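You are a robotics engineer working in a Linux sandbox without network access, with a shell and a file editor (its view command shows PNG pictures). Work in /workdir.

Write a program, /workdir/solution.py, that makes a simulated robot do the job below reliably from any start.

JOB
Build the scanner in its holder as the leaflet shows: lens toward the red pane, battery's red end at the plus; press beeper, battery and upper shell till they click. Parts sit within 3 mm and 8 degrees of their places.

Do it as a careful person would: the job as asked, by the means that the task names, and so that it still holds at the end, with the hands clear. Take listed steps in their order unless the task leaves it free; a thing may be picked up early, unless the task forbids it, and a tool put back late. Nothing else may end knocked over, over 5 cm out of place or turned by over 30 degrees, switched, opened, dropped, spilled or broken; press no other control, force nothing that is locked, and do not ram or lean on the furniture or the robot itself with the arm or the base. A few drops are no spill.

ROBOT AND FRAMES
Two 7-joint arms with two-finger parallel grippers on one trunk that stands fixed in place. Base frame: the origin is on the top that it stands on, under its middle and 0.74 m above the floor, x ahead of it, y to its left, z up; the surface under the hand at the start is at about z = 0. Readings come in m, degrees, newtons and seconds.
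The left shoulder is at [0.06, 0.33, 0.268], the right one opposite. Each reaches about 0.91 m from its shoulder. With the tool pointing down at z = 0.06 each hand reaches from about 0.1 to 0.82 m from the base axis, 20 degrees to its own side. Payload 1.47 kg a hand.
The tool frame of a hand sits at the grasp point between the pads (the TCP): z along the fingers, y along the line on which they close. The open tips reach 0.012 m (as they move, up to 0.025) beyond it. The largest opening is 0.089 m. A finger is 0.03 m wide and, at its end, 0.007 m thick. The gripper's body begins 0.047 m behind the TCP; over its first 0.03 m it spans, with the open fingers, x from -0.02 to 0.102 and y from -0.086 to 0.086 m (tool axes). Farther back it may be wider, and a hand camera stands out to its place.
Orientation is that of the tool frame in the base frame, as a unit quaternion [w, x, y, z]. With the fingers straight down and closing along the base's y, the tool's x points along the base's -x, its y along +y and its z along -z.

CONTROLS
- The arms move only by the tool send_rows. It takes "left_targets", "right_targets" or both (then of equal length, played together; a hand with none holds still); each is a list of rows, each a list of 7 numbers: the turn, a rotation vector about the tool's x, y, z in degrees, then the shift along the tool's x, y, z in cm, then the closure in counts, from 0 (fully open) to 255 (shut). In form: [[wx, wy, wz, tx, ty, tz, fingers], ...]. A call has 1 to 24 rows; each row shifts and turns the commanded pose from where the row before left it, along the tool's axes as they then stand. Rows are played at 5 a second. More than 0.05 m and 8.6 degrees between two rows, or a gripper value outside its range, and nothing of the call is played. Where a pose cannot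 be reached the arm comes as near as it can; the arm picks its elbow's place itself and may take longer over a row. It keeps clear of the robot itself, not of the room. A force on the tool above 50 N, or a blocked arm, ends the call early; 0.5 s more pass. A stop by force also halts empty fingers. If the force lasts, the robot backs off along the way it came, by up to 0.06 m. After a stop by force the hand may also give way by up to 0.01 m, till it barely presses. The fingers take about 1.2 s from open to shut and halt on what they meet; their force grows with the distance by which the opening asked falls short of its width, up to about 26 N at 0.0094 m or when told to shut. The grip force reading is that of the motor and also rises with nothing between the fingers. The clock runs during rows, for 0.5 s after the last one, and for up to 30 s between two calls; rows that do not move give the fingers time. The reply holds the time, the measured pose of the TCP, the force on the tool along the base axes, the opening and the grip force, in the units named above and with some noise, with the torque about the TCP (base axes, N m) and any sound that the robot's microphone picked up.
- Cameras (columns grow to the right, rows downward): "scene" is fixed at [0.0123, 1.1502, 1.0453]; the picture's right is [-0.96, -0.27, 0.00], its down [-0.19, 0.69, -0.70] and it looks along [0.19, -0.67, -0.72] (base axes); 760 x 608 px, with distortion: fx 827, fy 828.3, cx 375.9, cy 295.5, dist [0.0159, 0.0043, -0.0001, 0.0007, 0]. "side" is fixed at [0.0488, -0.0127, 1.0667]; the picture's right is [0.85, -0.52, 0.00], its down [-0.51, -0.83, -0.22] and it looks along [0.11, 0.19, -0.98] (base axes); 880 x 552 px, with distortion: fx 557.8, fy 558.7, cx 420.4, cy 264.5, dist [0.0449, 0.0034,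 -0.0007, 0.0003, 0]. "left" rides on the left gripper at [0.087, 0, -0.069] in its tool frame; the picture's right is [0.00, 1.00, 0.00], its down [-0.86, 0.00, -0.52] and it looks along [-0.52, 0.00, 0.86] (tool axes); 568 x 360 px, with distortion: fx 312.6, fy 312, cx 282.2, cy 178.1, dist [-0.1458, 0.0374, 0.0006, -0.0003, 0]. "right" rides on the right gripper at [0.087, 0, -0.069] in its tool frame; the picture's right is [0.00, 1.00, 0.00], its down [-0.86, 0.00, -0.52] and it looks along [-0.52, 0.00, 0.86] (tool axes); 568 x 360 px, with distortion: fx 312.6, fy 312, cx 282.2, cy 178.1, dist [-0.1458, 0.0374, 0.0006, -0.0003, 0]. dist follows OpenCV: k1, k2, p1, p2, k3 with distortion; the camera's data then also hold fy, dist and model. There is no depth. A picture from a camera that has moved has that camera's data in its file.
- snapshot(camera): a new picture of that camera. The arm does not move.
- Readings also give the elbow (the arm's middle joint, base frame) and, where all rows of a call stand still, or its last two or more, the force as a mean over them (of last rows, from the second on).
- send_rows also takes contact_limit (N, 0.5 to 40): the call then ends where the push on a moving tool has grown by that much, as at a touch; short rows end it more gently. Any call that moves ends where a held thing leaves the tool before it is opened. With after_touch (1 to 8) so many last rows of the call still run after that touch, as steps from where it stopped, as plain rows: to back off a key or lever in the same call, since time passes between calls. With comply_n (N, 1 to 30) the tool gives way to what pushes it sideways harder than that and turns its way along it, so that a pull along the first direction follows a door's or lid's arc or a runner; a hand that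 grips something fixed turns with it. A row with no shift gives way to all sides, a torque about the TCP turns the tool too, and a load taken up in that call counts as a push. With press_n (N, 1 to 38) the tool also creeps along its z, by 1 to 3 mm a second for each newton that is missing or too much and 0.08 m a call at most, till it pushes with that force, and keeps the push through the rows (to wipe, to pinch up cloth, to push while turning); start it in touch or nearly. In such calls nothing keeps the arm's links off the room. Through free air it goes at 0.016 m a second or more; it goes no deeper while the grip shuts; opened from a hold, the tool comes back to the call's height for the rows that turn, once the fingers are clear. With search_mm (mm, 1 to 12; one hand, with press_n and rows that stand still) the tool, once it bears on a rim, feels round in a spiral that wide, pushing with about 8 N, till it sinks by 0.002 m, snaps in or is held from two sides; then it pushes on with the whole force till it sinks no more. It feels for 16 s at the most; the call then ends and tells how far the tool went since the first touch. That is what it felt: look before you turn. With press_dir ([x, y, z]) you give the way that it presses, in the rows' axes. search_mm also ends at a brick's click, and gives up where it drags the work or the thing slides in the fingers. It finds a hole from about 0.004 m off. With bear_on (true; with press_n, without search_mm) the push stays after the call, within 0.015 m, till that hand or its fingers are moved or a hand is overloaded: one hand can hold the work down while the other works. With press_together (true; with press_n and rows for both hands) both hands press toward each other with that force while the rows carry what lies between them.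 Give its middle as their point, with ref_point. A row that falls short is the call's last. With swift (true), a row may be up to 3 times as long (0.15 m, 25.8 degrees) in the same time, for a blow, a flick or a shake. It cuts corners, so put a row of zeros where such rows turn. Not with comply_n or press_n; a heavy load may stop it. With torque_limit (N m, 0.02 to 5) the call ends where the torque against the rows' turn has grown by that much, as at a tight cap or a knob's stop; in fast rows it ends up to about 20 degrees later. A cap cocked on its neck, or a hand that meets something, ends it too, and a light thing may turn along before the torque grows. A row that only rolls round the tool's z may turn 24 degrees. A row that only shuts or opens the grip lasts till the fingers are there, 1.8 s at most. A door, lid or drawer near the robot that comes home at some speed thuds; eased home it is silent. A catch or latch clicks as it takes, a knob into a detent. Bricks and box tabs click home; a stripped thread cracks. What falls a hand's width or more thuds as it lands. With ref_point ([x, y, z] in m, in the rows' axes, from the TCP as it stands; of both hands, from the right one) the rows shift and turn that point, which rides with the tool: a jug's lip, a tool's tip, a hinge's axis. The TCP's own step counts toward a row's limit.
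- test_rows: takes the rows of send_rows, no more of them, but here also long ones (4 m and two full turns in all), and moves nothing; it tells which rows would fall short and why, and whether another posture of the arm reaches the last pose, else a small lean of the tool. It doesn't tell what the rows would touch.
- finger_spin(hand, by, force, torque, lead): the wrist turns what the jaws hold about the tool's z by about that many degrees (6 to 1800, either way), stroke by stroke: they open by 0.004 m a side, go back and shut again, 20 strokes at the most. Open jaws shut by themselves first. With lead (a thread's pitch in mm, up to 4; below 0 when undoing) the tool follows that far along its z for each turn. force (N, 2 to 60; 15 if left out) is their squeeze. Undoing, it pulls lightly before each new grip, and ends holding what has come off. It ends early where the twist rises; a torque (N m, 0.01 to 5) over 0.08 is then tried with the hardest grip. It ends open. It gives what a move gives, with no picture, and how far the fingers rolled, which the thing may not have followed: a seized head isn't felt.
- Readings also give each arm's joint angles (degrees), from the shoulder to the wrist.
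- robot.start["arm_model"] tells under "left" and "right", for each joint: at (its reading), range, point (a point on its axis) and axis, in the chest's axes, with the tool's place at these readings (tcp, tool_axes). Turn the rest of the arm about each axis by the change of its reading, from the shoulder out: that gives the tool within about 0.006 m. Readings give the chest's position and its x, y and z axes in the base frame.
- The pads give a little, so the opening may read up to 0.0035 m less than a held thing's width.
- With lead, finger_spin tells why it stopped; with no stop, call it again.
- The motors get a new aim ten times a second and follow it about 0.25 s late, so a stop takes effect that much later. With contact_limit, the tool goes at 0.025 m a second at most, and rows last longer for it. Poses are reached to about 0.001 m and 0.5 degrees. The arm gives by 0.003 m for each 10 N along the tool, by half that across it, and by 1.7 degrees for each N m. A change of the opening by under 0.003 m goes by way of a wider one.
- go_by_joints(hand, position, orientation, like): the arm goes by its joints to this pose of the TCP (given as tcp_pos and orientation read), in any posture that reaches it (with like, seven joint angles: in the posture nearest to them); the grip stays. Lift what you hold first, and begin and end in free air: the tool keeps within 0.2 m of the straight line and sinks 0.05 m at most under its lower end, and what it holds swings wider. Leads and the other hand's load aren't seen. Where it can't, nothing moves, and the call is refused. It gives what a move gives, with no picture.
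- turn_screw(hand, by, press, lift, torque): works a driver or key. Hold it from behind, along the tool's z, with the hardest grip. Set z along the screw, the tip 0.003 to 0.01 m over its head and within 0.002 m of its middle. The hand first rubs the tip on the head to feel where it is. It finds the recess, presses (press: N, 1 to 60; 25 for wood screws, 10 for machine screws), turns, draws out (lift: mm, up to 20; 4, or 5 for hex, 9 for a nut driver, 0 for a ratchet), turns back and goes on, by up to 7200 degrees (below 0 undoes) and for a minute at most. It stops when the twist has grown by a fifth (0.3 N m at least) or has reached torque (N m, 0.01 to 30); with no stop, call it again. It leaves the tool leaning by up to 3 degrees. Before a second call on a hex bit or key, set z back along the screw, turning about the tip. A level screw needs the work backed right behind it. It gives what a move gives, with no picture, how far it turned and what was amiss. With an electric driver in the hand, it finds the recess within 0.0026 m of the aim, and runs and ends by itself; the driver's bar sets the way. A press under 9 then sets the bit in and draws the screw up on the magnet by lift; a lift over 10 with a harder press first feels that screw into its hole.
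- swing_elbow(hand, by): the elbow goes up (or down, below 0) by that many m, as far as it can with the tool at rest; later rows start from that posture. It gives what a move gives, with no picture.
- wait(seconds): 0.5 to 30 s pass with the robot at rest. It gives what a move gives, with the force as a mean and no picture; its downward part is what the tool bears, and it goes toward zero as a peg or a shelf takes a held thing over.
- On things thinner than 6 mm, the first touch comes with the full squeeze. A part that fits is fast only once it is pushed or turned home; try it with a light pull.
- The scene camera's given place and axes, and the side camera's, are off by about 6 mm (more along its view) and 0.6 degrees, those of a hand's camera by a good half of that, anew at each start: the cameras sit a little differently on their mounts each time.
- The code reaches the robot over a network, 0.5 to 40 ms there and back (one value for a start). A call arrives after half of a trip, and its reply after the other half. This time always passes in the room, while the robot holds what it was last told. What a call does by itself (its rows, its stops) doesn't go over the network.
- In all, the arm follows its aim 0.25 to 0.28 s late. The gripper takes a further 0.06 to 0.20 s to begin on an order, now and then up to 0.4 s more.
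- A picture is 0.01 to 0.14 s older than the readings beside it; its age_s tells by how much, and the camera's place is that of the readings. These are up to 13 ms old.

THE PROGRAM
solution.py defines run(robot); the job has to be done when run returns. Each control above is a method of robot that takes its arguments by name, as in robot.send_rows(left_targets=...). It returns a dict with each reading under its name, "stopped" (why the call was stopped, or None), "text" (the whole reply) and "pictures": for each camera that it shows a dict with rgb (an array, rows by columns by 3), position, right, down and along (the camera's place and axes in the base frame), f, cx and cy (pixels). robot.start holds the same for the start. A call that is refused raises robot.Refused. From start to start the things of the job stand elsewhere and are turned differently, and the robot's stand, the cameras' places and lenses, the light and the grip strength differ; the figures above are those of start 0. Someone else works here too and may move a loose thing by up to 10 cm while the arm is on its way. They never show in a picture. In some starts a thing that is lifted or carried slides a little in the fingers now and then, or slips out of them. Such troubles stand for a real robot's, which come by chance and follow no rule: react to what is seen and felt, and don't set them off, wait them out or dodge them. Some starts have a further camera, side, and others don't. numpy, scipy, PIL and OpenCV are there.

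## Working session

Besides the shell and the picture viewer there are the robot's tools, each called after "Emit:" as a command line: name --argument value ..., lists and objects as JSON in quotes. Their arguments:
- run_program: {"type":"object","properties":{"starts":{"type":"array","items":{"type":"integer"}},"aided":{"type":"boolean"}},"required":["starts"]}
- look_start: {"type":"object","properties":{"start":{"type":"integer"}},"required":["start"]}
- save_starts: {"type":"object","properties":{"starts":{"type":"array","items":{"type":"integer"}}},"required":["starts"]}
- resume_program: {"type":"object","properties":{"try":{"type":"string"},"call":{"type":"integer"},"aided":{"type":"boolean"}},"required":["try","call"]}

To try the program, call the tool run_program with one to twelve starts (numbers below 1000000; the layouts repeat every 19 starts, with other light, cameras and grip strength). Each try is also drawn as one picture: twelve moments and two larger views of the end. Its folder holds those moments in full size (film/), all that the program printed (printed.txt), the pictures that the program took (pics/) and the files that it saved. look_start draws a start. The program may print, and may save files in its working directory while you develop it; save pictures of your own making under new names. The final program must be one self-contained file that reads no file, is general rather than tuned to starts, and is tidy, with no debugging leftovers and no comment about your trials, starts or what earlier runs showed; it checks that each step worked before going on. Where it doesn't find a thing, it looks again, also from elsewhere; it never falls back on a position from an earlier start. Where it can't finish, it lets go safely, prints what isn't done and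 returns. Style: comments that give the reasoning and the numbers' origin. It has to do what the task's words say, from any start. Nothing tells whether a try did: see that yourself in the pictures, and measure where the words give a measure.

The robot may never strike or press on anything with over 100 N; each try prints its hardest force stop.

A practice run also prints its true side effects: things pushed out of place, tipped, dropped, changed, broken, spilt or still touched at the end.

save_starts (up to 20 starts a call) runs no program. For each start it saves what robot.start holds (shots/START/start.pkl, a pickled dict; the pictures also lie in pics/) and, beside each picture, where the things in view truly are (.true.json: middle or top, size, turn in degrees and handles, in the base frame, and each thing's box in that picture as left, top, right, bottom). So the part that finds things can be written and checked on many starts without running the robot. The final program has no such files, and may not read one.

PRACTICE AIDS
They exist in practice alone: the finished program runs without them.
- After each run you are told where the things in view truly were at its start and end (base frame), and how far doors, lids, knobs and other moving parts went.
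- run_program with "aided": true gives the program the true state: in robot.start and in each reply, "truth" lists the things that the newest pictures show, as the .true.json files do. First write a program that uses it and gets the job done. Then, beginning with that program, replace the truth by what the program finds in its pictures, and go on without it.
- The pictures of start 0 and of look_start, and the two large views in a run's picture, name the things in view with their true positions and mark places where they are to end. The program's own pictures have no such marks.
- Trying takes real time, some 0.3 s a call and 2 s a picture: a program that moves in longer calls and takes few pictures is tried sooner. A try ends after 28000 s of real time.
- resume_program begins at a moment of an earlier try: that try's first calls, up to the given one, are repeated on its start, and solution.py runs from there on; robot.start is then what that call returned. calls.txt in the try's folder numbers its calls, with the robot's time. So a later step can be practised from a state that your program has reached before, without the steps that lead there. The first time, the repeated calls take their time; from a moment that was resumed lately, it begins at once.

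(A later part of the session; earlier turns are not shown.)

Emit:
run_program --starts '[19,20,29]' --aided true

```text
start 19: the program ran to its end; ended at 474 s after 372 calls; force stops 0; side effects: none; picture: runs/024_start19/film.png
truly, at the start (base frame, m): lower scanner shell middle [0.179, 0.474, 0.011], turned -6.0 degrees; red scanner pane middle [0.254, 0.106, 0.02], turned -85.0 degrees; green lamp lens middle [0.299, 0.11, 0.02], turned -85.0 degrees; charging contact plate middle [0.344, 0.114, 0.02], turned -85.0 degrees; scan engine middle [0.403, -0.186, 0.011], turned -64.0 degrees; green circuit board middle [0.33, -0.046, 0.009], turned 67.0 degrees; white trigger switch middle [0.188, -0.071, 0.011], turned -83.0 degrees; orange trigger middle [0.409, -0.081, 0.011], turned 68.0 degrees; black beeper middle [0.513, -0.032, 0.008], turned -32.0 degrees; blue battery middle [0.304, 0.057, 0.017], turned -85.0 degrees; upper scanner shell middle [0.437, 0.561, 0.009], turned -122.0 degrees; leaflet middle [0.559, 0.218, 0.133], turned -85.0 degrees; small parts rack middle [0.301, 0.085, 0.008], turned -85.0 degrees
truly, at the end (base frame, m): lower scanner shell middle [0.306, 0.25, 0.023], turned -90.0 degrees; red scanner pane middle [0.371, 0.292, 0.029], turned 165.0 degrees; green lamp lens middle [0.374, 0.232, 0.029], turned 75.0 degrees; charging contact plate middle [0.223, 0.23, 0.029], turned 90.0 degrees; scan engine middle [0.366, 0.274, 0.028], turned -105.0 degrees; green circuit board middle [0.355, 0.233, 0.03], turned -105.0 degrees; white trigger switch middle [0.318, 0.23, 0.028], turned -90.0 degrees; orange trigger middle [0.318, 0.25, 0.028], turned -90.0 degrees; black beeper middle [0.351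, 0.225, 0.03], turned -45.0 degrees; blue battery middle [0.269, 0.23, 0.029], turned -90.0 degrees; upper scanner shell middle [0.306, 0.25, 0.038], turned -90.0 degrees
283
   inspect [(0.81, 0.7), (0.75, 2.1), (0.62, 5.8), (0.57, 8.3)] true <err [-0.15 -0.13  0.06] yaw -0.2 tilt 27>
===== contact plate call 283 clock 382.4 cpu 32
   direct right 0.0 1.5 spare 0.016
      pic 66 call 285
      track -0.37/0.89 [343.53 113.6    8.  ] yaw 95.6 tilt 0.0 | -0.08/0.00 [352.49 114.88   8.  ] yaw 95.0 tilt 0.0
   confirm 0.89 <err [-0.47 -0.4  -0.45] yaw 0.6 tilt 0>
      pic 67 call 288
      track -0.19/0.85 [343.99 113.91   8.  ] yaw 95.3 tilt 0.0 | -0.07/0.00 [342.71 126.71   8.  ] yaw 110.6 tilt 0.0
   confirm 0.85 <err [-0.01 -0.09 -0.45] yaw 0.3 tilt 0>
   both <err [-0.18 -0.22 -0.45] yaw 0.5 tilt 0>
   shut 24.1 of 24.0 [-0.87  0.14 -0.21]
      pic 68 call 293
   baseline 0.61 [-0.13 -0.82  0.44] yaw 0.5 tilt 1.1
      pic 69 call 297
   hold 0.86 slide 0.0 width 24.1 true [-0.25 -0.51  0.09] tilt 0
   shell 0.79 [ 0.6  -0.05  0.  ] yaw -0.0 tilt 0.0
   probe 0 aim [0. 0.] at [0.32 0.13] heights [-0.27] clicks 2
   home [ 0.62  0.14 -0.27] clicks 2
      pic 70 call 305
   inspect [(0.78, 0.3), (0.56, 3.3), (0.58, 5.0), (0.42, 8.7)] true <err [-0.34  0.61 -0.19] yaw 0.8 tilt 0>
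===== upper shell call 305 clock 412.3 cpu 34
   direct left 0.3 0.4 spare 0.016
      pic 71 call 309
      track 0.73/0.81 [436.32 561.03  -0.  ] yaw -121.5 tilt 0.0 | 0.73/0.81 [436.32 561.03  -0.  ] yaw -121.5 tilt 0.0
   confirm 0.81 <err [-0.54  0.18 -0.45] yaw 0.5 tilt 0>
      pic 72 call 312
      track 0.73/0.70 [436.45 561.1   -0.  ] yaw -121.5 tilt 0.0 | 0.73/0.70 [436.44 561.09  -0.  ] yaw -121.5 tilt 0.0
   confirm 0.70 <err [-0.41  0.25 -0.45] yaw 0.5 tilt 0>
   both <err [-0.46  0.23 -0.45] yaw 0.5 tilt 0>
   shut 35.7 of 36.0 [-0.36  0.49 -1.66]
      pic 73 call 317
   baseline 0.72 [-0.43  0.42 -0.66] yaw -0.1 tilt 0.6
      pic 74 call 321
   hold 0.73 slide -0.1 width 35.7 true [ 0.37  0.51 -0.2 ] tilt 0
   shell 0.00 [ 0.24  0.15 -0.  ] yaw -0.1 tilt 0.0
   probe 0 aim [0. 0.] at [-0.    0.28] heights [10.39] clicks 2
   probe 1 aim [ 0.  -0.8] at [ 0.16 -1.17] heights [9.81] clicks 2
      call 326 send_rows  ['heard: snap']
   probe 2 aim [-0.8 -0.2] at [-0.52 -0.4 ] heights [-0.01] clicks 3
   press 10 [ 0.03 -0.26  0.14] clicks 3
   press 10 [ 0.08 -0.7   0.04] clicks 3
   press 10 [ 0.16 -0.84  0.14] clicks 3
   press 10 [-1.16 -0.02  0.04] clicks 3
      pic 75 call 346
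   inspect [(0.87, -2.3), (0.84, -0.8), (0.4, 4.4), (0.5, 8.0)] true <err [-1.02 -0.39 -0.29] yaw -0.2 tilt 0>
The scanner is built.
END clock cpu 35

start 20: the program ran to its end; ended at 511 s after 388 calls; force stops 0; side effects: none; picture: runs/024_start20/film.png
truly, at the start (base frame, m): lower scanner shell middle [0.195, 0.182, 0.011], turned -99.0 degrees; red scanner pane middle [0.228, -0.128, 0.02], turned -106.0 degrees; green lamp lens middle [0.272, -0.14, 0.02], turned -106.0 degrees; charging contact plate middle [0.315, -0.153, 0.02], turned -106.0 degrees; scan engine middle [0.153, -0.252, 0.011], turned 157.0 degrees; green circuit board middle [0.327, -0.055, 0.009], turned 161.0 degrees; white trigger switch middle [0.335, -0.279, 0.011], turned 9.0 degrees; orange trigger middle [0.226, -0.285, 0.011], turned -145.0 degrees; black beeper middle [0.175, 0.047, 0.008], turned 37.0 degrees; blue battery middle [0.257, -0.192, 0.017], turned -106.0 degrees; upper scanner shell middle [0.292, 0.48, 0.009], turned -151.0 degrees; leaflet middle [0.563, 0.023, 0.133], turned -77.0 degrees; small parts rack middle [0.265, -0.164, 0.008], turned -106.0 degrees
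truly, at the end (base frame, m): lower scanner shell middle [0.306, 0.05, 0.023], turned -90.0 degrees; red scanner pane middle [0.372, 0.092, 0.029], turned -15.0 degrees; green lamp lens middle [0.374, 0.032, 0.029], turned -105.0 degrees; charging contact plate middle [0.223, 0.03, 0.029], turned 90.0 degrees; scan engine middle [0.367, 0.074, 0.028], turned -105.0 degrees; green circuit board middle [0.356, 0.034, 0.03], turned -105.0 degrees; white trigger switch middle [0.319, 0.03, 0.028], turned -90.0 degrees; orange trigger middle [0.319, 0.05, 0.028], turned -90.0 degrees; black beeper middle [0.351, 0.025, 0.03], turned -73.0 degrees; blue battery middle [0.269, 0.03, 0.029], turned -91.0 degrees; upper scanner shell middle [0.306, 0.05, 0.038], turned -90.0 degrees; small parts rack middle [0.265, -0.164, 0.008], turned -106.0 degrees
3  2.13] heights [11.31] clicks 2
   probe 1 aim [0. 0.] at [-0.65 -1.23] heights [8.83 1.53 0.54] clicks 2
      pic 69 call 305
   inspect [(0.95, 0.0), (0.94, 1.6), (0.75, 6.1), (0.74, 8.1)] true <err [ 0.71 -0.29 -0.83] yaw -0.3 tilt 0>
===== upper shell call 305 clock 419.6 cpu 35
   direct left 0.5 0.2 spare 0.016
      pic 70 call 307
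      track 0.66/0.84 [292.59 480.96  -0.  ] yaw -151.2 tilt 0.0 | 0.65/0.84 [292.57 480.95  -0.  ] yaw -151.2 tilt 0.0
   confirm 0.84 <err [ 0.79  1.01 -0.45] yaw -0.2 tilt 0>
      pic 71 call 310
      track 0.66/0.74 [292.67 480.49  -0.  ] yaw -151.2 tilt 0.0 | 0.66/0.74 [292.65 480.49  -0.  ] yaw -151.1 tilt 0.0
   confirm 0.74 <err [ 0.87  0.55 -0.45] yaw -0.2 tilt 0>
   both <err [ 0.91  0.72 -0.45] yaw -0.2 tilt 0>
   shut 36.2 of 36.0 [ 0.48 -0.52  0.24]
      pic 72 call 315
   baseline 0.79 [-0.12  0.69  0.18] yaw -0.2 tilt 0.3
      pic 73 call 319
   hold 0.78 slide 0.0 width 36.2 true [ 0.45  0.29 -0.25] tilt 0
   shell 0.81 [-0.37  1.01 -0.  ] yaw 0.2 tilt 0.0
   probe 0 aim [0. 0.] at [ 0.66 -1.05] heights [10.59] clicks 2
   probe 1 aim [0.  0.2] at [-0.54 -0.08] heights [10.19] clicks 2
   probe 2 aim [0.4 0.4] at [0.18 0.99] heights [10.74] clicks 2
      pic 74 call 326
   hold 0.78 slide -0.0 width 36.2 true [-0.1  -0.23 -0.08] tilt 1
   shell 0.82 [-0.45  0.98 -0.  ] yaw 0.2 tilt 0.0
   probe 3 aim [0.6 0. ] at [-0.23 -1.08] heights [9.7] clicks 2
   probe 4 aim [0.8 0.2] at [0.69 0.88] heights [10.83] clicks 2
   probe 5 aim [ 0.8 -0.2] at [0.67 0.98] heights [11.53] clicks 2
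   probe 6 aim [ 0.8 -0.2] at [2.27 0.38] heights [10.83] clicks 2
   probe 7 aim [ 0.6 -0.2] at [ 0.6  -1.28] heights [10.6] clicks 2
      pic 75 call 335
   hold 0.79 slide -0.1 width 36.2 true [-0.61 -0.68 -0.49] tilt 0
   shell 0.81 [-0.97  0.74 -0.  ] yaw 0.7 tilt 0.0
   probe 8 aim [-1.   0.6] at [-1.31  1.93] heights [10.24] clicks 2
   probe 9 aim [-1.   0.6] at [-1.17 -0.81] heights [10.63] clicks 2
   probe 10 aim [-1.   0.6] at [-0.93  2.23] heights [11.34] clicks 2
      call 343 send_rows  ['heard: snap']
   probe 11 aim [-1.   0.6] at [-1.63  0.05] heights [4.97 4.52 0.58] clicks 3
   press 10 [-1.14 -1.12  0.58] clicks 3
   press 10 [1.34 0.99 0.68] clicks 3
   press 10 [ 0.84 -2.09  0.68] clicks 3
   press 10 [-1.85 -0.17  0.78] clicks 3
      pic 76 call 363
   inspect [(0.78, -1.1), (0.55, 3.2), (0.53, 4.7), (0.42, 8.9)] true <err [ 0.86  1.29 -0.93] yaw 0.1 tilt 0>
The scanner is built.
END clock cpu 37

start 29: the program ran to its end; ended at 305 s after 222 calls; force stops 0; side effects: none; picture: runs/024_start29/film.png
truly, at the start (base frame, m): lower scanner shell middle [0.251, 0.294, 0.011], turned -95.0 degrees; red scanner pane middle [0.234, -0.173, 0.02], turned -73.0 degrees; green lamp lens middle [0.277, -0.16, 0.02], turned -73.0 degrees; charging contact plate middle [0.32, -0.147, 0.02], turned -73.0 degrees; scan engine middle [0.348, -0.069, 0.011], turned -176.0 degrees; green circuit board middle [0.054, -0.249, 0.009], turned 17.0 degrees; white trigger switch middle [0.403, -0.142, 0.011], turned 96.0 degrees; orange trigger middle [0.233, -0.064, 0.011], turned 44.0 degrees; black beeper middle [0.339, -0.331, 0.008], turned -127.0 degrees; blue battery middle [0.293, -0.211, 0.017], turned -73.0 degrees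; upper scanner shell middle [0.283, 0.485, 0.009], turned -111.0 degrees; leaflet middle [0.535, 0.089, 0.133], turned -90.0 degrees; small parts rack middle [0.284, -0.184, 0.008], turned -73.0 degrees
truly, at the end (base frame, m): lower scanner shell middle [0.256, 0.051, 0.023], turned -90.0 degrees; red scanner pane middle [0.32, 0.093, 0.029], turned 165.0 degrees; green lamp lens middle [0.323, 0.032, 0.029], turned -106.0 degrees; charging contact plate middle [0.32, -0.146, 0.02], turned -74.0 degrees; scan engine middle [0.316, 0.074, 0.028], turned -105.0 degrees; green circuit board middle [0.054, -0.249, 0.009], turned 17.0 degrees; white trigger switch middle [0.403, -0.142, 0.011], turned 96.0 degrees; orange trigger middle [0.233, -0.064, 0.011], turned 44.0 degrees; black beeper middle [0.339, -0.331, 0.008], turned -127.0 degrees; blue battery middle [0.292, -0.21, 0.017], turned -74.0 degrees; upper scanner shell middle [0.283, 0.485, 0.009], turned -111.0 degrees; small parts rack middle [0.284, -0.182, 0.008], turned -74.0 degrees
l 185
      track 0.44/0.76 [ 277.02 -158.65    8.  ] yaw -72.9 tilt 0.0 | 0.43/0.82 [ 277.   -158.61    8.  ] yaw -72.9 tilt 0.0
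   confirm 0.82 <err [ 0.    0.39 -0.5 ] yaw 1.1 tilt 0>
      pic 41 call 188
      track 0.44/0.91 [ 276.93 -158.61    8.  ] yaw -73.4 tilt 0.0 | 0.44/0.91 [ 276.93 -158.61    8.  ] yaw -73.4 tilt 0.0
   confirm 0.91 <err [-0.07  0.39 -0.5 ] yaw 0.6 tilt 0>
   both <err [-0.04  0.41 -0.5 ] yaw 0.9 tilt 0>
   shut 13.8 of 14.0 [-0.26 -0.41  0.97]
      pic 42 call 193
   baseline 0.56 [ 0.63 -0.46 -0.87] yaw 0.8 tilt 0.5
      pic 43 call 197
   hold 0.86 slide 0.0 width 13.8 true [ 0.23 -0.39  0.3 ] tilt 0
   shell 0.85 [ 0.11 -0.65  0.  ] yaw -0.2 tilt 0.0
   probe 0 aim [0. 0.] at [-0.88  0.16] heights [0.51] clicks 0
   home [-1.    0.23  0.51] clicks 0
      pic 44 call 204
   inspect [(0.9, 0.2), (0.9, 2.2), (0.62, 6.4), (0.63, 8.4)] true <err [-0.29 -0.45 -1.11] yaw 0.4 tilt 0>
===== circuit board call 204 clock 285.0 cpu 21
   relay right 1.4 [  42.56 -238.49   33.85] yaw -73.2 tilt 145.0 -> 0.2 [170. -90.   0.] yaw -120.0 tilt 0.0
      pic 45 call 207
      track 0.25/0.80 [  53.25 -248.86   -0.  ] yaw 16.9 tilt 0.0 | 0.26/0.81 [  53.31 -249.07   -0.  ] yaw 16.9 tilt 0.0
   confirm 0.80 <err [-0.75  0.14 -0.5 ] yaw -0.1 tilt 0>
      BARRED right hand would fall short: row 9, 10 (row 9: the arm would meet the robot's body; short by 0.01 m and 0.0 degrees; no clear posture reaches the last pose from here; it does with the tool turned by [8.0, 11.0, -6.0] degrees about the base axes)
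Trying again: the right arm cannot reach down there.
Trying again: neither arm can take the circuit board where it lies.
Trying again: neither arm can take the circuit board where it lies.
Trying again: neither arm can take the circuit board where it lies.
Trying again: neither arm can take the circuit board where it lies.
Trying again: neither arm can take the circuit board where it lies.
Trying again: neither arm can take the circuit board where it lies.
Trying again: neither arm can take the circuit board where it lies.
Trying again: neither arm can take the circuit board where it lies.
Trying again: neither arm can take the circuit board where it lies.
Trying again: neither arm can take the circuit board where it lies.
Trying again: neither arm can take the circuit board where it lies.
Stopped: too many attempts went wrong.
Not fitted: circuit board, beeper, trigger switch, trigger, battery, contact plate, upper shell.
END clock cpu 32
```

```bash
cd /workdir; for s in 19 20 29; do echo "#### $s"; grep -v "pic \|track\|confirm\|both\|baseline\|direct\|stock\|shell 0\|neither" runs/024_start$s/printed.txt | sed -n '/=====/,/=== contact/p' | cut -c1-150 | sed 's/ clicks / c/; s/  */ /g'; done | head -230
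```

```text
#### 19
===== lower shell call 46 clock 61.1 cpu 17
 shut 36.0 of 36.0 [ 0.04 0.17 -0.62]
 hold 0.48 slide 3.8 width 36.0 true [ 0.83 -0.16 3.23] tilt 4
Trying again: the lower shell has turned in the fingers.
 shut 36.2 of 36.0 [0.43 0.66 0.98]
 hold 0.86 slide -0.1 width 36.2 true [ 0.06 -0.03 0.34] tilt 0
 probe 0 aim [0. 0.] at [ 0.1 -0.19] heights [-0.23] c0
 home [ 0.07 0.25 -0.41] c0
 inspect [(0.87, 0.0), (0.68, 1.5), (0.44, 3.2), (0.43, 8.5)] true <err [-1.17 -0.15 0.46] yaw -0.1 tilt 0>
===== scan engine call 86 clock 123.8 cpu 21
 shut 21.1 of 20.6 [ 0.21 0.44 -0.17]
 hold 0.85 slide -0.6 width 20.7 true [ 0.54 -0.45 -0.45] tilt 0
 probe 0 aim [0. 0.] at [0.32 0.55] heights [ 4.93 -0.27] c0
 inspect [(0.89, -0.2), (0.71, 3.2), (0.57, 5.9), (0.47, 8.6)] true <err [-1.43 0.34 0.31] yaw -0.1 tilt 0>
===== red pane call 109 clock 150.7 cpu 22
 shut 29.9 of 30.0 [-0.75 -0.38 0.71]
 hold 0.90 slide -0.1 width 29.9 true [-1.03 -0.38 -0.08] tilt 0
 probe 0 aim [0. 0.] at [0.62 0.79] heights [ 5.14 -0.35] c0
 inspect [(0.83, -0.3), (0.82, 1.5), (0.72, 5.6), (0.68, 7.7)] true <err [-0.45 0.18 -0.24] yaw -0.1 tilt 0>
===== lamp lens call 131 clock 179.6 cpu 23
 shut 14.1 of 14.0 [ 0.38 0.23 -0.83]
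 hold 0.73 slide 0.2 width 14.1 true [-0.68 -0.05 -0.1 ] tilt 0
 probe 0 aim [0. 0.] at [-0.1 0.26] heights [ 8.04 -0.26] c0
 inspect [(0.89, 0.6), (0.91, 2.5), (0.68, 6.3), (0.69, 8.3)] true <err [-0.14 -0.17 -0.24] yaw -0.2 tilt 0>
===== circuit board call 153 clock 207.8 cpu 24
 shut 14.3 of 13.7 [-0.6 0.62 1.28]
 hold 0.82 slide -0.2 width 14.3 true [-0.32 0.08 -0.56] tilt 0
 probe 0 aim [0. 0.] at [0.01 0.4 ] heights [2.37 2.07] c0
 probe 1 aim [ 0. -0.6] at [0.27 0.11] heights [2.26 2.26] c0
 probe 2 aim [-0.4 -0.8] at [-0.02 -0.29] heights [5.41] c0
 hold 0.80 slide 3.0 width 14.3 true [-0.6 -0.52 2.58] tilt 0
 probe 3 aim [-1.2 0. ] at [-1.84 -1.13] heights [5.24] c0
 probe 4 aim [-1. 0.4] at [-0.6 -0.87] heights [ 4.82 -0.5 ] c0
 inspect [(0.92, -0.6), (0.92, -0.1), (0.53, 5.3), (0.45, 8.3)] true <err [ 0.2 -1.51 -0.24] yaw -0.2 tilt 0>
===== beeper call 184 clock 250.4 cpu 25
 shut 10.8 of 11.0 [ 0.33 0.3 -0.32]
 hold 0.87 slide 0.4 width 10.8 true [ 0.15 -0.54 0.17] tilt 0
 call 202 send_rows ['heard: snap']
 probe 0 aim [0. 0.] at [-0.45 -0.25] heights [-0.45] c1
 press 10 [ 0.33 0.18 -0.76] c1
 inspect [(0.83, -0.3), (0.74, 1.7), (0.58, 6.0), (0.61, 8.9)] true <err [-0.2 -0.42 0.91] yaw -0.2 tilt 0>
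===== trigger switch call 210 clock 284.2 cpu 28
 shut 8.8 of 9.0 [-1.66 0.32 0.25]
 hold 0.92 slide -0.0 width 8.9 true [ 0.33 -0.52 0. ] tilt 0
 probe 0 aim [0. 0.] at [-0.71 0.33] heights [-0.46] c1
 home [-0.31 0.84 -0.36] c1
 inspect [(0.98, -0.9), (0.79, 3.3), (0.77, 5.9), (0.66, 8.5)] true <err [-0.99 0.1 -0.24] yaw -0.2 tilt 0>
===== trigger call 232 clock 311.5 cpu 30
 shut 22.0 of 21.6 [-0.33 0.63 0.92]
 hold 0.91 slide -0.5 width 22.0 true [ 0.53 0.21 -0.3 ] tilt 1
 probe 0 aim [0. 0.] at [ 0.52 -0.33] heights [11.33] c1
 probe 1 aim [-0.4 0.2] at [-0.77 0.52] heights [-0.16] c1
 home [-0.57 1.32 -0.26] c1
 inspect [(0.82, 0.0), (0.81, 1.7), (0.63, 5.7), (0.59, 8.1)] true <err [-1.64 -0.23 0.26] yaw -0.1 tilt 1>
===== battery call 254 clock 341.2 cpu 31
 shut 18.5 of 18.0 [-0.28 0.29 0.17]
 hold 0.74 slide -0.1 width 18.5 true [ 0.31 0.4 -0.2 ] tilt 9
 probe 0 aim [0. 0.] at [-0.23 -0.13] heights [5.94 4.04] c1
 press 10 [ 0.35 -0.47 3.74] c1
 press 16 [1.15 0.93 1.24] c1
 call 280 send_rows stopped in row 10 (right hand): the held thing left the tool; the commanded pose is now the measured one ['heard: snap']
 press 24 [ 1.05 2.03 -0.46] c2
 inspect [(0.81, 0.7), (0.75, 2.1), (0.62, 5.8), (0.57, 8.3)] true <err [-0.15 -0.13 0.06] yaw -0.2 tilt 27>
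===== contact plate call 283 clock 382.4 cpu 32
===== upper shell call 305 clock 412.3 cpu 34
 shut 35.7 of 36.0 [-0.36 0.49 -1.66]
 hold 0.73 slide -0.1 width 35.7 true [ 0.37 0.51 -0.2 ] tilt 0
 probe 0 aim [0. 0.] at [-0. 0.28] heights [10.39] c2
 probe 1 aim [ 0. -0.8] at [ 0.16 -1.17] heights [9.81] c2
 call 326 send_rows ['heard: snap']
 probe 2 aim [-0.8 -0.2] at [-0.52 -0.4 ] heights [-0.01] c3
 press 10 [ 0.03 -0.26 0.14] c3
 press 10 [ 0.08 -0.7 0.04] c3
 press 10 [ 0.16 -0.84 0.14] c3
 press 10 [-1.16 -0.02 0.04] c3
 inspect [(0.87, -2.3), (0.84, -0.8), (0.4, 4.4), (0.5, 8.0)] true <err [-1.02 -0.39 -0.29] yaw -0.2 tilt 0>
The scanner is built.
END clock cpu 35
#### 20
===== lower shell call 48 clock 64.6 cpu 17
 shut 36.2 of 36.0 [-1.69 1.34 -2.16]
 hold 0.77 slide 0.1 width 36.2 true [-0.57 0.03 -0. ] tilt 0
 probe 0 aim [0. 0.] at [ 0.41 -0.33] heights [0.68] c0
 home [ 0.41 -0.37 0.44] c0
 inspect [(0.84, 0.4), (0.79, 0.9), (0.52, 2.2), (0.43, 8.3)] true <err [-0.02 0.66 -0.18] yaw -0.3 tilt 0>
===== scan engine call 72 clock 112.5 cpu 19
 relay right 1.0 [ 159.37 -241.56 30.69] yaw 63.0 tilt 150.0 -> 0.2 [260. -60. 0.] yaw -90.0 tilt 0.0
 shut 21.4 of 20.6 [-0.97 -0.11 0.81]
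 moved
 shut 20.8 of 20.6 [ 0.54 -0.67 0.33]
 hold 0.88 slide -0.2 width 20.8 true [-0.85 0.38 -0.35] tilt 1
 probe 0 aim [0. 0.] at [1.11 0.37] heights [0.47] c0
 home [1.14 0.27 0.37] c0
 inspect [(0.91, 0.6), (0.91, 1.7), (0.69, 5.5), (0.65, 7.1)] true <err [ 0.23 1.2 -0.33] yaw -0.5 tilt 0>
===== red pane call 112 clock 170.7 cpu 22
 shut 29.9 of 30.0 [-0.23 -1.4 -1.09]
 hold 0.77 slide 2.1 width 29.9 true [-1.48 -0.17 1.49] tilt 0
 probe 0 aim [0. 0.] at [-0.95 0.41] heights [-0.78] c0
 home [-0.52 0.63 -0.47] c0
 inspect [(0.88, -0.5), (0.75, 3.5), (0.73, 5.2), (0.56, 8.4)] true <err [ 0.32 0.11 -0.88] yaw 0.3 tilt 0>
===== lamp lens call 133 clock 197.8 cpu 23
 shut 13.9 of 14.0 [-0.74 -0.26 0.17]
 hold 0.76 slide -0.7 width 13.9 true [-1.54 -0.48 0.11] tilt 0
 probe 0 aim [0. 0.] at [ 0. -1.36] heights [11.38] c0
 probe 1 aim [0. 0.2] at [0.61 0.97] heights [0.78] c0
 home [-0.35 0.73 0.68] c0
 inspect [(0.95, -0.4), (0.59, 3.4), (0.61, 5.9), (0.44, 8.7)] true <err [-0.04 -0.28 -0.88] yaw 0.3 tilt 0>
===== circuit board call 156 clock 224.6 cpu 24
 shut 13.8 of 13.7 [ 0.37 -0.09 0.98]
 hold 0.65 slide 0.0 width 13.8 true [-2.04 -0.03 -0.28] tilt 1
 probe 0 aim [0. 0.] at [1.18 1.06] heights [7.66] c0
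 probe 1 aim [0. 0.] at [-0.36 -0.29] heights [3.3 0.61] c0
 inspect [(0.92, -0.8), (0.9, -0.2), (0.55, 6.9), (0.44, 8.4)] true <err [-1.11 -0.45 -0.88] yaw -0.6 tilt 0>
===== beeper call 179 clock 253.5 cpu 26
 shut 11.0 of 11.0 [-0.04 1.27 0.58]
 hold 0.77 slide 0.5 width 11.0 true [0.32 0.01 0.93] tilt 0
 call 196 send_rows stopped in row 14 (right hand): the force on the tool changed by as much as was asked; the commanded pose now ['heard: snap'
 probe 0 aim [0. 0.] at [-0.1 0.91] heights [1.14] c1
 press 10 [0.53 0.36 0.08] c1
 inspect [(0.83, -0.9), (0.62, 3.1), (0.58, 5.4), (0.54, 8.9)] true <err [-0.87 -0.31 0.27] yaw -2.5 tilt 0>
===== trigger switch call 204 clock 286.1 cpu 29
 shut 9.0 of 9.0 [-0.32 0.51 -0.75]
 hold 0.79 slide 0.1 width 9.0 true [ 0.11 0.52 -0.41] tilt 0
 probe 0 aim [0. 0.] at [1.5 0.09] heights [0.28] c1
 home [0.8 0.69 0.38] c1
 inspect [(0.98, -0.2), (0.95, 1.7), (0.75, 5.3), (0.62, 8.8)] true <err [-0.53 1.17 -0.88] yaw -0.5 tilt 0>
===== trigger call 226 clock 316.5 cpu 31
 shut 22.2 of 21.6 [-0.81 0.4 -1.73]
 hold 0.83 slide 0.1 width 22.2 true [-0.88 -0.27 0.8 ] tilt 0
 probe 0 aim [0. 0.] at [0.45 0.59] heights [9.18 8.7 0.39] c1
 inspect [(0.84, 0.8), (0.84, 1.9), (0.59, 6.7), (0.57, 7.9)] true <err [-0.21 0.58 -0.38] yaw -0.3 tilt 3>
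===== battery call 252 clock 351.9 cpu 32
 shut 18.2 of 18.0 [-0.11 -0.67 -0.33]
 hold 0.78 slide -0.1 width 18.2 true [-0.44 -0.09 -0.2 ] tilt 5
 probe 0 aim [0. 0.] at [-0.45 -0.91] heights [8.08] c1
 probe 1 aim [0.2 0.2] at [0.56 0.19] heights [6.48 5.38] c1
 press 10 [-0.61 -0.72 5.08] c1
 call 277 send_rows ['heard: snap']
 press 16 [-1.11 -1.52 0.38] c2
 call 278 send_rows stopped in row 2 (left hand): the held thing left the tool; the commanded pose is now the measured one []
 inspect [(0.8, 1.3), (0.7, 2.9), (0.67, 5.9), (0.61, 8.2)] true <err [ 0.11 0.82 -0.58] yaw 0.8 tilt 2>
===== contact plate call 281 clock 388.4 cpu 33
===== upper shell call 305 clock 419.6 cpu 35
 shut 36.2 of 36.0 [ 0.48 -0.52 0.24]
 hold 0.78 slide 0.0 width 36.2 true [ 0.45 0.29 -0.25] tilt 0
 probe 0 aim [0. 0.] at [ 0.66 -1.05] heights [10.59] c2
 probe 1 aim [0. 0.2] at [-0.54 -0.08] heights [10.19] c2
 probe 2 aim [0.4 0.4] at [0.18 0.99] heights [10.74] c2
 hold 0.78 slide -0.0 width 36.2 true [-0.1 -0.23 -0.08] tilt 1
 probe 3 aim [0.6 0. ] at [-0.23 -1.08] heights [9.7] c2
 probe 4 aim [0.8 0.2] at [0.69 0.88] heights [10.83] c2
 probe 5 aim [ 0.8 -0.2] at [0.67 0.98] heights [11.53] c2
 probe 6 aim [ 0.8 -0.2] at [2.27 0.38] heights [10.83] c2
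 probe 7 aim [ 0.6 -0.2] at [ 0.6 -1.28] heights [10.6] c2
 hold 0.79 slide -0.1 width 36.2 true [-0.61 -0.68 -0.49] tilt 0
 probe 8 aim [-1. 0.6] at [-1.31 1.93] heights [10.24] c2
 probe 9 aim [-1. 0.6] at [-1.17 -0.81] heights [10.63] c2
 probe 10 aim [-1. 0.6] at [-0.93 2.23] heights [11.34] c2
 call 343 send_rows ['heard: snap']
 probe 11 aim [-1. 0.6] at [-1.63 0.05] heights [4.97 4.52 0.58] c3
 press 10 [-1.14 -1.12 0.58] c3
 press 10 [1.34 0.99 0.68] c3
 press 10 [ 0.84 -2.09 0.68] c3
 press 10 [-1.85 -0.17 0.78] c3
 inspect [(0.78, -1.1), (0.55, 3.2), (0.53, 4.7), (0.42, 8.9)] true <err [ 0.86 1.29 -0.93] yaw 0.1 tilt 0>
The scanner is built.
END clock cpu 37
#### 29
===== lower shell call 47 clock 65.2 cpu 14
 shut 36.0 of 36.0 [-0.05 -0.02 -0.72]
 hold 0.85 slide -0.0 width 36.0 true [0.99 0.27 0.45] tilt 0
 probe 0 aim [0. 0.] at [-0.32 -0.34] heights [0.37] c0
 home [-0.27 -0.23 0.51] c0
 inspect [(0.88, 0.6), (0.83, 0.9), (0.56, 3.2), (0.43, 8.4)] true <err [-0.49 -0.52 -0.41] yaw -0.4 tilt 0>
===== scan engine call 72 clock 110.4 cpu 16
 shut 20.6 of 20.6 [0.4 0.33 1.23]
 hold 0.82 slide -0.1 width 20.6 true [ 0.7 0.09 -0.75] tilt 0
 probe 0 aim [0. 0.] at [1.04 1.25] heights [5.41 4.91 0.21] c0
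 inspect [(0.86, -0.3), (0.64, 3.0), (0.51, 5.9), (0.44, 8.5)] true <err [-1.17 0.54 -0.56] yaw -0.3 tilt 0>
===== red pane call 98 clock 143.8 cpu 17
 shut 29.9 of 30.0 [-0.1 0.52 -0.49]
 hold 0.81 slide -1.6 width 29.9 true [-3.75 -0.58 -0.1 ] tilt 1
 probe 0 aim [0. 0.] at [0.47 0.07] heights [13.43] c0
 probe 1 aim [-0.6 0. ] at [-0.41 -0.31] heights [13.26] c0
 probe 2 aim [-0.4 0.8] at [-0.38 1.03] heights [13.14] c0
 hold 0.75 slide 0.3 width 29.9 true [-3.66 -0.57 1.48] tilt 1
 probe 3 aim [ 0.4 -1. ] at [ 1.09 -0.55] heights [13.33] c0
 probe 4 aim [-1.2 0.2] at [-1.63 -0.3 ] heights [12.98] c0
 probe 5 aim [-0.2 -1.2] at [-1.02 -0.24] heights [13.03] c0
 probe 6 aim [0.8 1. ] at [1.49 1.19] heights [13.23] c0
 probe 7 aim [ 0. -1.2] at [-0.44 -2.76] heights [10.18 10.18] c0
 hold 0.87 slide -1.0 width 29.9 true [-4.04 0.25 2.04] tilt 0
 probe 8 aim [ 0. -1.2] at [ 1.36 -1.72] heights [10.14 10.04] c0
 probe 9 aim [-0.2 -1.2] at [-1.13 -1.49] heights [12.55] c0
 probe 10 aim [0.4 1. ] at [-0.41 2.39] heights [12.96] c0
 probe 11 aim [0.4 0.8] at [1.04 1.47] heights [13.24] c0
 probe 12 aim [ 0.2 -1. ] at [-0.65 -1.88] heights [10.34 10.34] c0
 hold 0.77 slide -0.1 width 29.9 true [-4.26 -0.08 1.56] tilt 0
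 probe 13 aim [-1.2 1. ] at [-0.84 0.76] heights [13.16] c0
 probe 14 aim [ 0.2 -0.8] at [ 0.59 -1.02] heights [13.26] c0
 probe 15 aim [2. 0.] at [0.87 0.76] heights [13.21] c0
 probe 16 aim [ 2.2 -0.2] at [ 2.1 -1.02] heights [13.54] c0
 probe 17 aim [-2.2 0.8] at [-1.08 2.43] heights [12.65] c0
 hold 0.85 slide -0.7 width 29.9 true [-3.6 0.59 1.85] tilt 0
 probe 18 aim [-2.2 0.8] at [-3.4 -0.41] heights [13.05] c0
 probe 19 aim [-2.2 1. ] at [-1.57 0.46] heights [12.84] c0
Trying again: the red pane does not go into its seat.
 shut 30.2 of 30.0 [ 0.21 0.07 -0.19]
 hold 0.93 slide -0.0 width 30.2 true [-0.47 -0.25 0.29] tilt 0
 probe 0 aim [0. 0.] at [0.44 0.18] heights [0.7] c0
 home [0.36 0.07 0.7 ] c0
 inspect [(0.86, -0.3), (0.86, 1.6), (0.71, 5.2), (0.53, 8.3)] true <err [ 0.41 0.25 -1.11] yaw 0.5 tilt 0>
===== lamp lens call 182 clock 256.0 cpu 20
 shut 13.8 of 14.0 [-0.26 -0.41 0.97]
 hold 0.86 slide 0.0 width 13.8 true [ 0.23 -0.39 0.3 ] tilt 0
 probe 0 aim [0. 0.] at [-0.88 0.16] heights [0.51] c0
 home [-1. 0.23 0.51] c0
 inspect [(0.9, 0.2), (0.9, 2.2), (0.62, 6.4), (0.63, 8.4)] true <err [-0.29 -0.45 -1.11] yaw 0.4 tilt 0>
===== circuit board call 204 clock 285.0 cpu 21
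 relay right 1.4 [ 42.56 -238.49 33.85] yaw -73.2 tilt 145.0 -> 0.2 [170. -90. 0.] yaw -120.0 tilt 0.0
 BARRED right hand would fall short: row 9, 10 (row 9: the arm would meet the robot's body; short by 0.01 m and 0.0 degrees; no clear posture rea
Trying again: the right arm cannot reach down there.
Stopped: too many attempts went wrong.
Not fitted: circuit board, beeper, trigger switch, trigger, battery, contact plate, upper shell.
END clock cpu 32
```

```bash
cd /workdir; sed -n '/=== red pane/,/probe 0/p' runs/024_start29/printed.txt | cut -c1-150;  sed -n '/=== red pane/,/probe 0/p' runs/024_start20/printed.txt | cut -c1-150; sed -n '/=== lower/,/Trying/p' runs/024_start19/printed.txt | cut -c1-150
```

```text
===== red pane call 98 clock 143.8 cpu 17
   direct left 0.0 0.1 spare 0.016
      pic 27 call 101
      track 0.37/0.74 [ 233.75 -173.17    8.  ] yaw 107.4 tilt 0.0 | 0.39/0.74 [ 233.7  -173.16    8.  ] yaw 107.0 tilt 0.0
   confirm 0.74 <err [-0.25 -0.17 -0.5 ] yaw 0.4 tilt 0>
      pic 28 call 104
      track 0.20/0.63 [ 234.05 -172.66    8.  ] yaw 107.0 tilt 0.0 | 0.39/0.53 [ 230.19 -172.9     8.  ] yaw 106.9 tilt 0.0
   confirm 0.53 <err [-3.81  0.1  -0.5 ] yaw -0.1 tilt 0>
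   both <err [-3.87  0.06 -0.5 ] yaw 0.1 tilt 0>
   shut 29.9 of 30.0 [-0.1   0.52 -0.49]
      pic 29 call 109
   baseline 0.50 [-0.32  1.15  0.53] yaw -0.5 tilt 1.9
      pic 30 call 113
   hold 0.81 slide -1.6 width 29.9 true [-3.75 -0.58 -0.1 ] tilt 1
   shell 0.76 [ 0.09 -0.03  0.  ] yaw -0.2 tilt 0.0
   probe 0 aim [0. 0.] at [0.47 0.07] heights [13.43] clicks 0
===== red pane call 112 clock 170.7 cpu 22
   direct right 0.1 0.0 spare 0.016
      pic 30 call 114
      track 0.45/0.87 [ 229.54 -127.51    8.  ] yaw -106.1 tilt 0.0 | 0.45/0.89 [ 229.53 -127.54    8.  ] yaw -106.1 tilt 0.0
   confirm 0.87 <err [ 1.54  0.49 -0.5 ] yaw -0.1 tilt 0>
      pic 31 call 117
      track 0.48/0.83 [ 229.44 -127.49    8.  ] yaw -105.9 tilt 0.0 | 0.48/0.84 [ 229.41 -127.56    8.  ] yaw -105.9 tilt 0.0
   confirm 0.83 <err [ 1.44  0.51 -0.5 ] yaw 0.1 tilt 0>
   both <err [ 1.49  0.5  -0.5 ] yaw 0.1 tilt 0>
   shut 29.9 of 30.0 [-0.23 -1.4  -1.09]
      pic 32 call 122
   baseline 0.72 [-1.22 -4.04 -3.23] yaw -0.4 tilt 0.4
      pic 33 call 126
   hold 0.77 slide 2.1 width 29.9 true [-1.48 -0.17  1.49] tilt 0
   shell 0.78 [-0.51 -0.48  0.  ] yaw -0.5 tilt 0.0
   probe 0 aim [0. 0.] at [-0.95  0.41] heights [-0.78] clicks 0
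===== lower shell call 46 clock 61.1 cpu 17
   direct left 1.8 1.5 spare 0.016
      pic 16 call 48
      track 0.56/0.90 [178.39 473.     0.  ] yaw -6.0 tilt 0.0 | 0.57/0.89 [178.39 472.98   0.  ] yaw -6.0 tilt 0.0
   confirm 0.90 <err [-0.8  -0.93  0.  ] yaw -0.0 tilt 0>
      pic 17 call 51
      track 0.52/0.90 [178.66 473.01   0.  ] yaw -6.1 tilt 0.0 | 0.52/0.89 [178.66 473.02   0.  ] yaw -6.1 tilt 0.0
   confirm 0.90 <err [-0.53 -0.92  0.  ] yaw -0.1 tilt 0>
   both <err [-0.62 -0.92  0.  ] yaw -0.1 tilt 0>
   shut 36.0 of 36.0 [ 0.04  0.17 -0.62]
      pic 18 call 55
   baseline 0.85 [-0.35  0.73 -0.1 ] yaw 0.0 tilt 0.2
      pic 19 call 59
   hold 0.48 slide 3.8 width 36.0 true [ 0.83 -0.16  3.23] tilt 4
Trying again: the lower shell has turned in the fingers.
```

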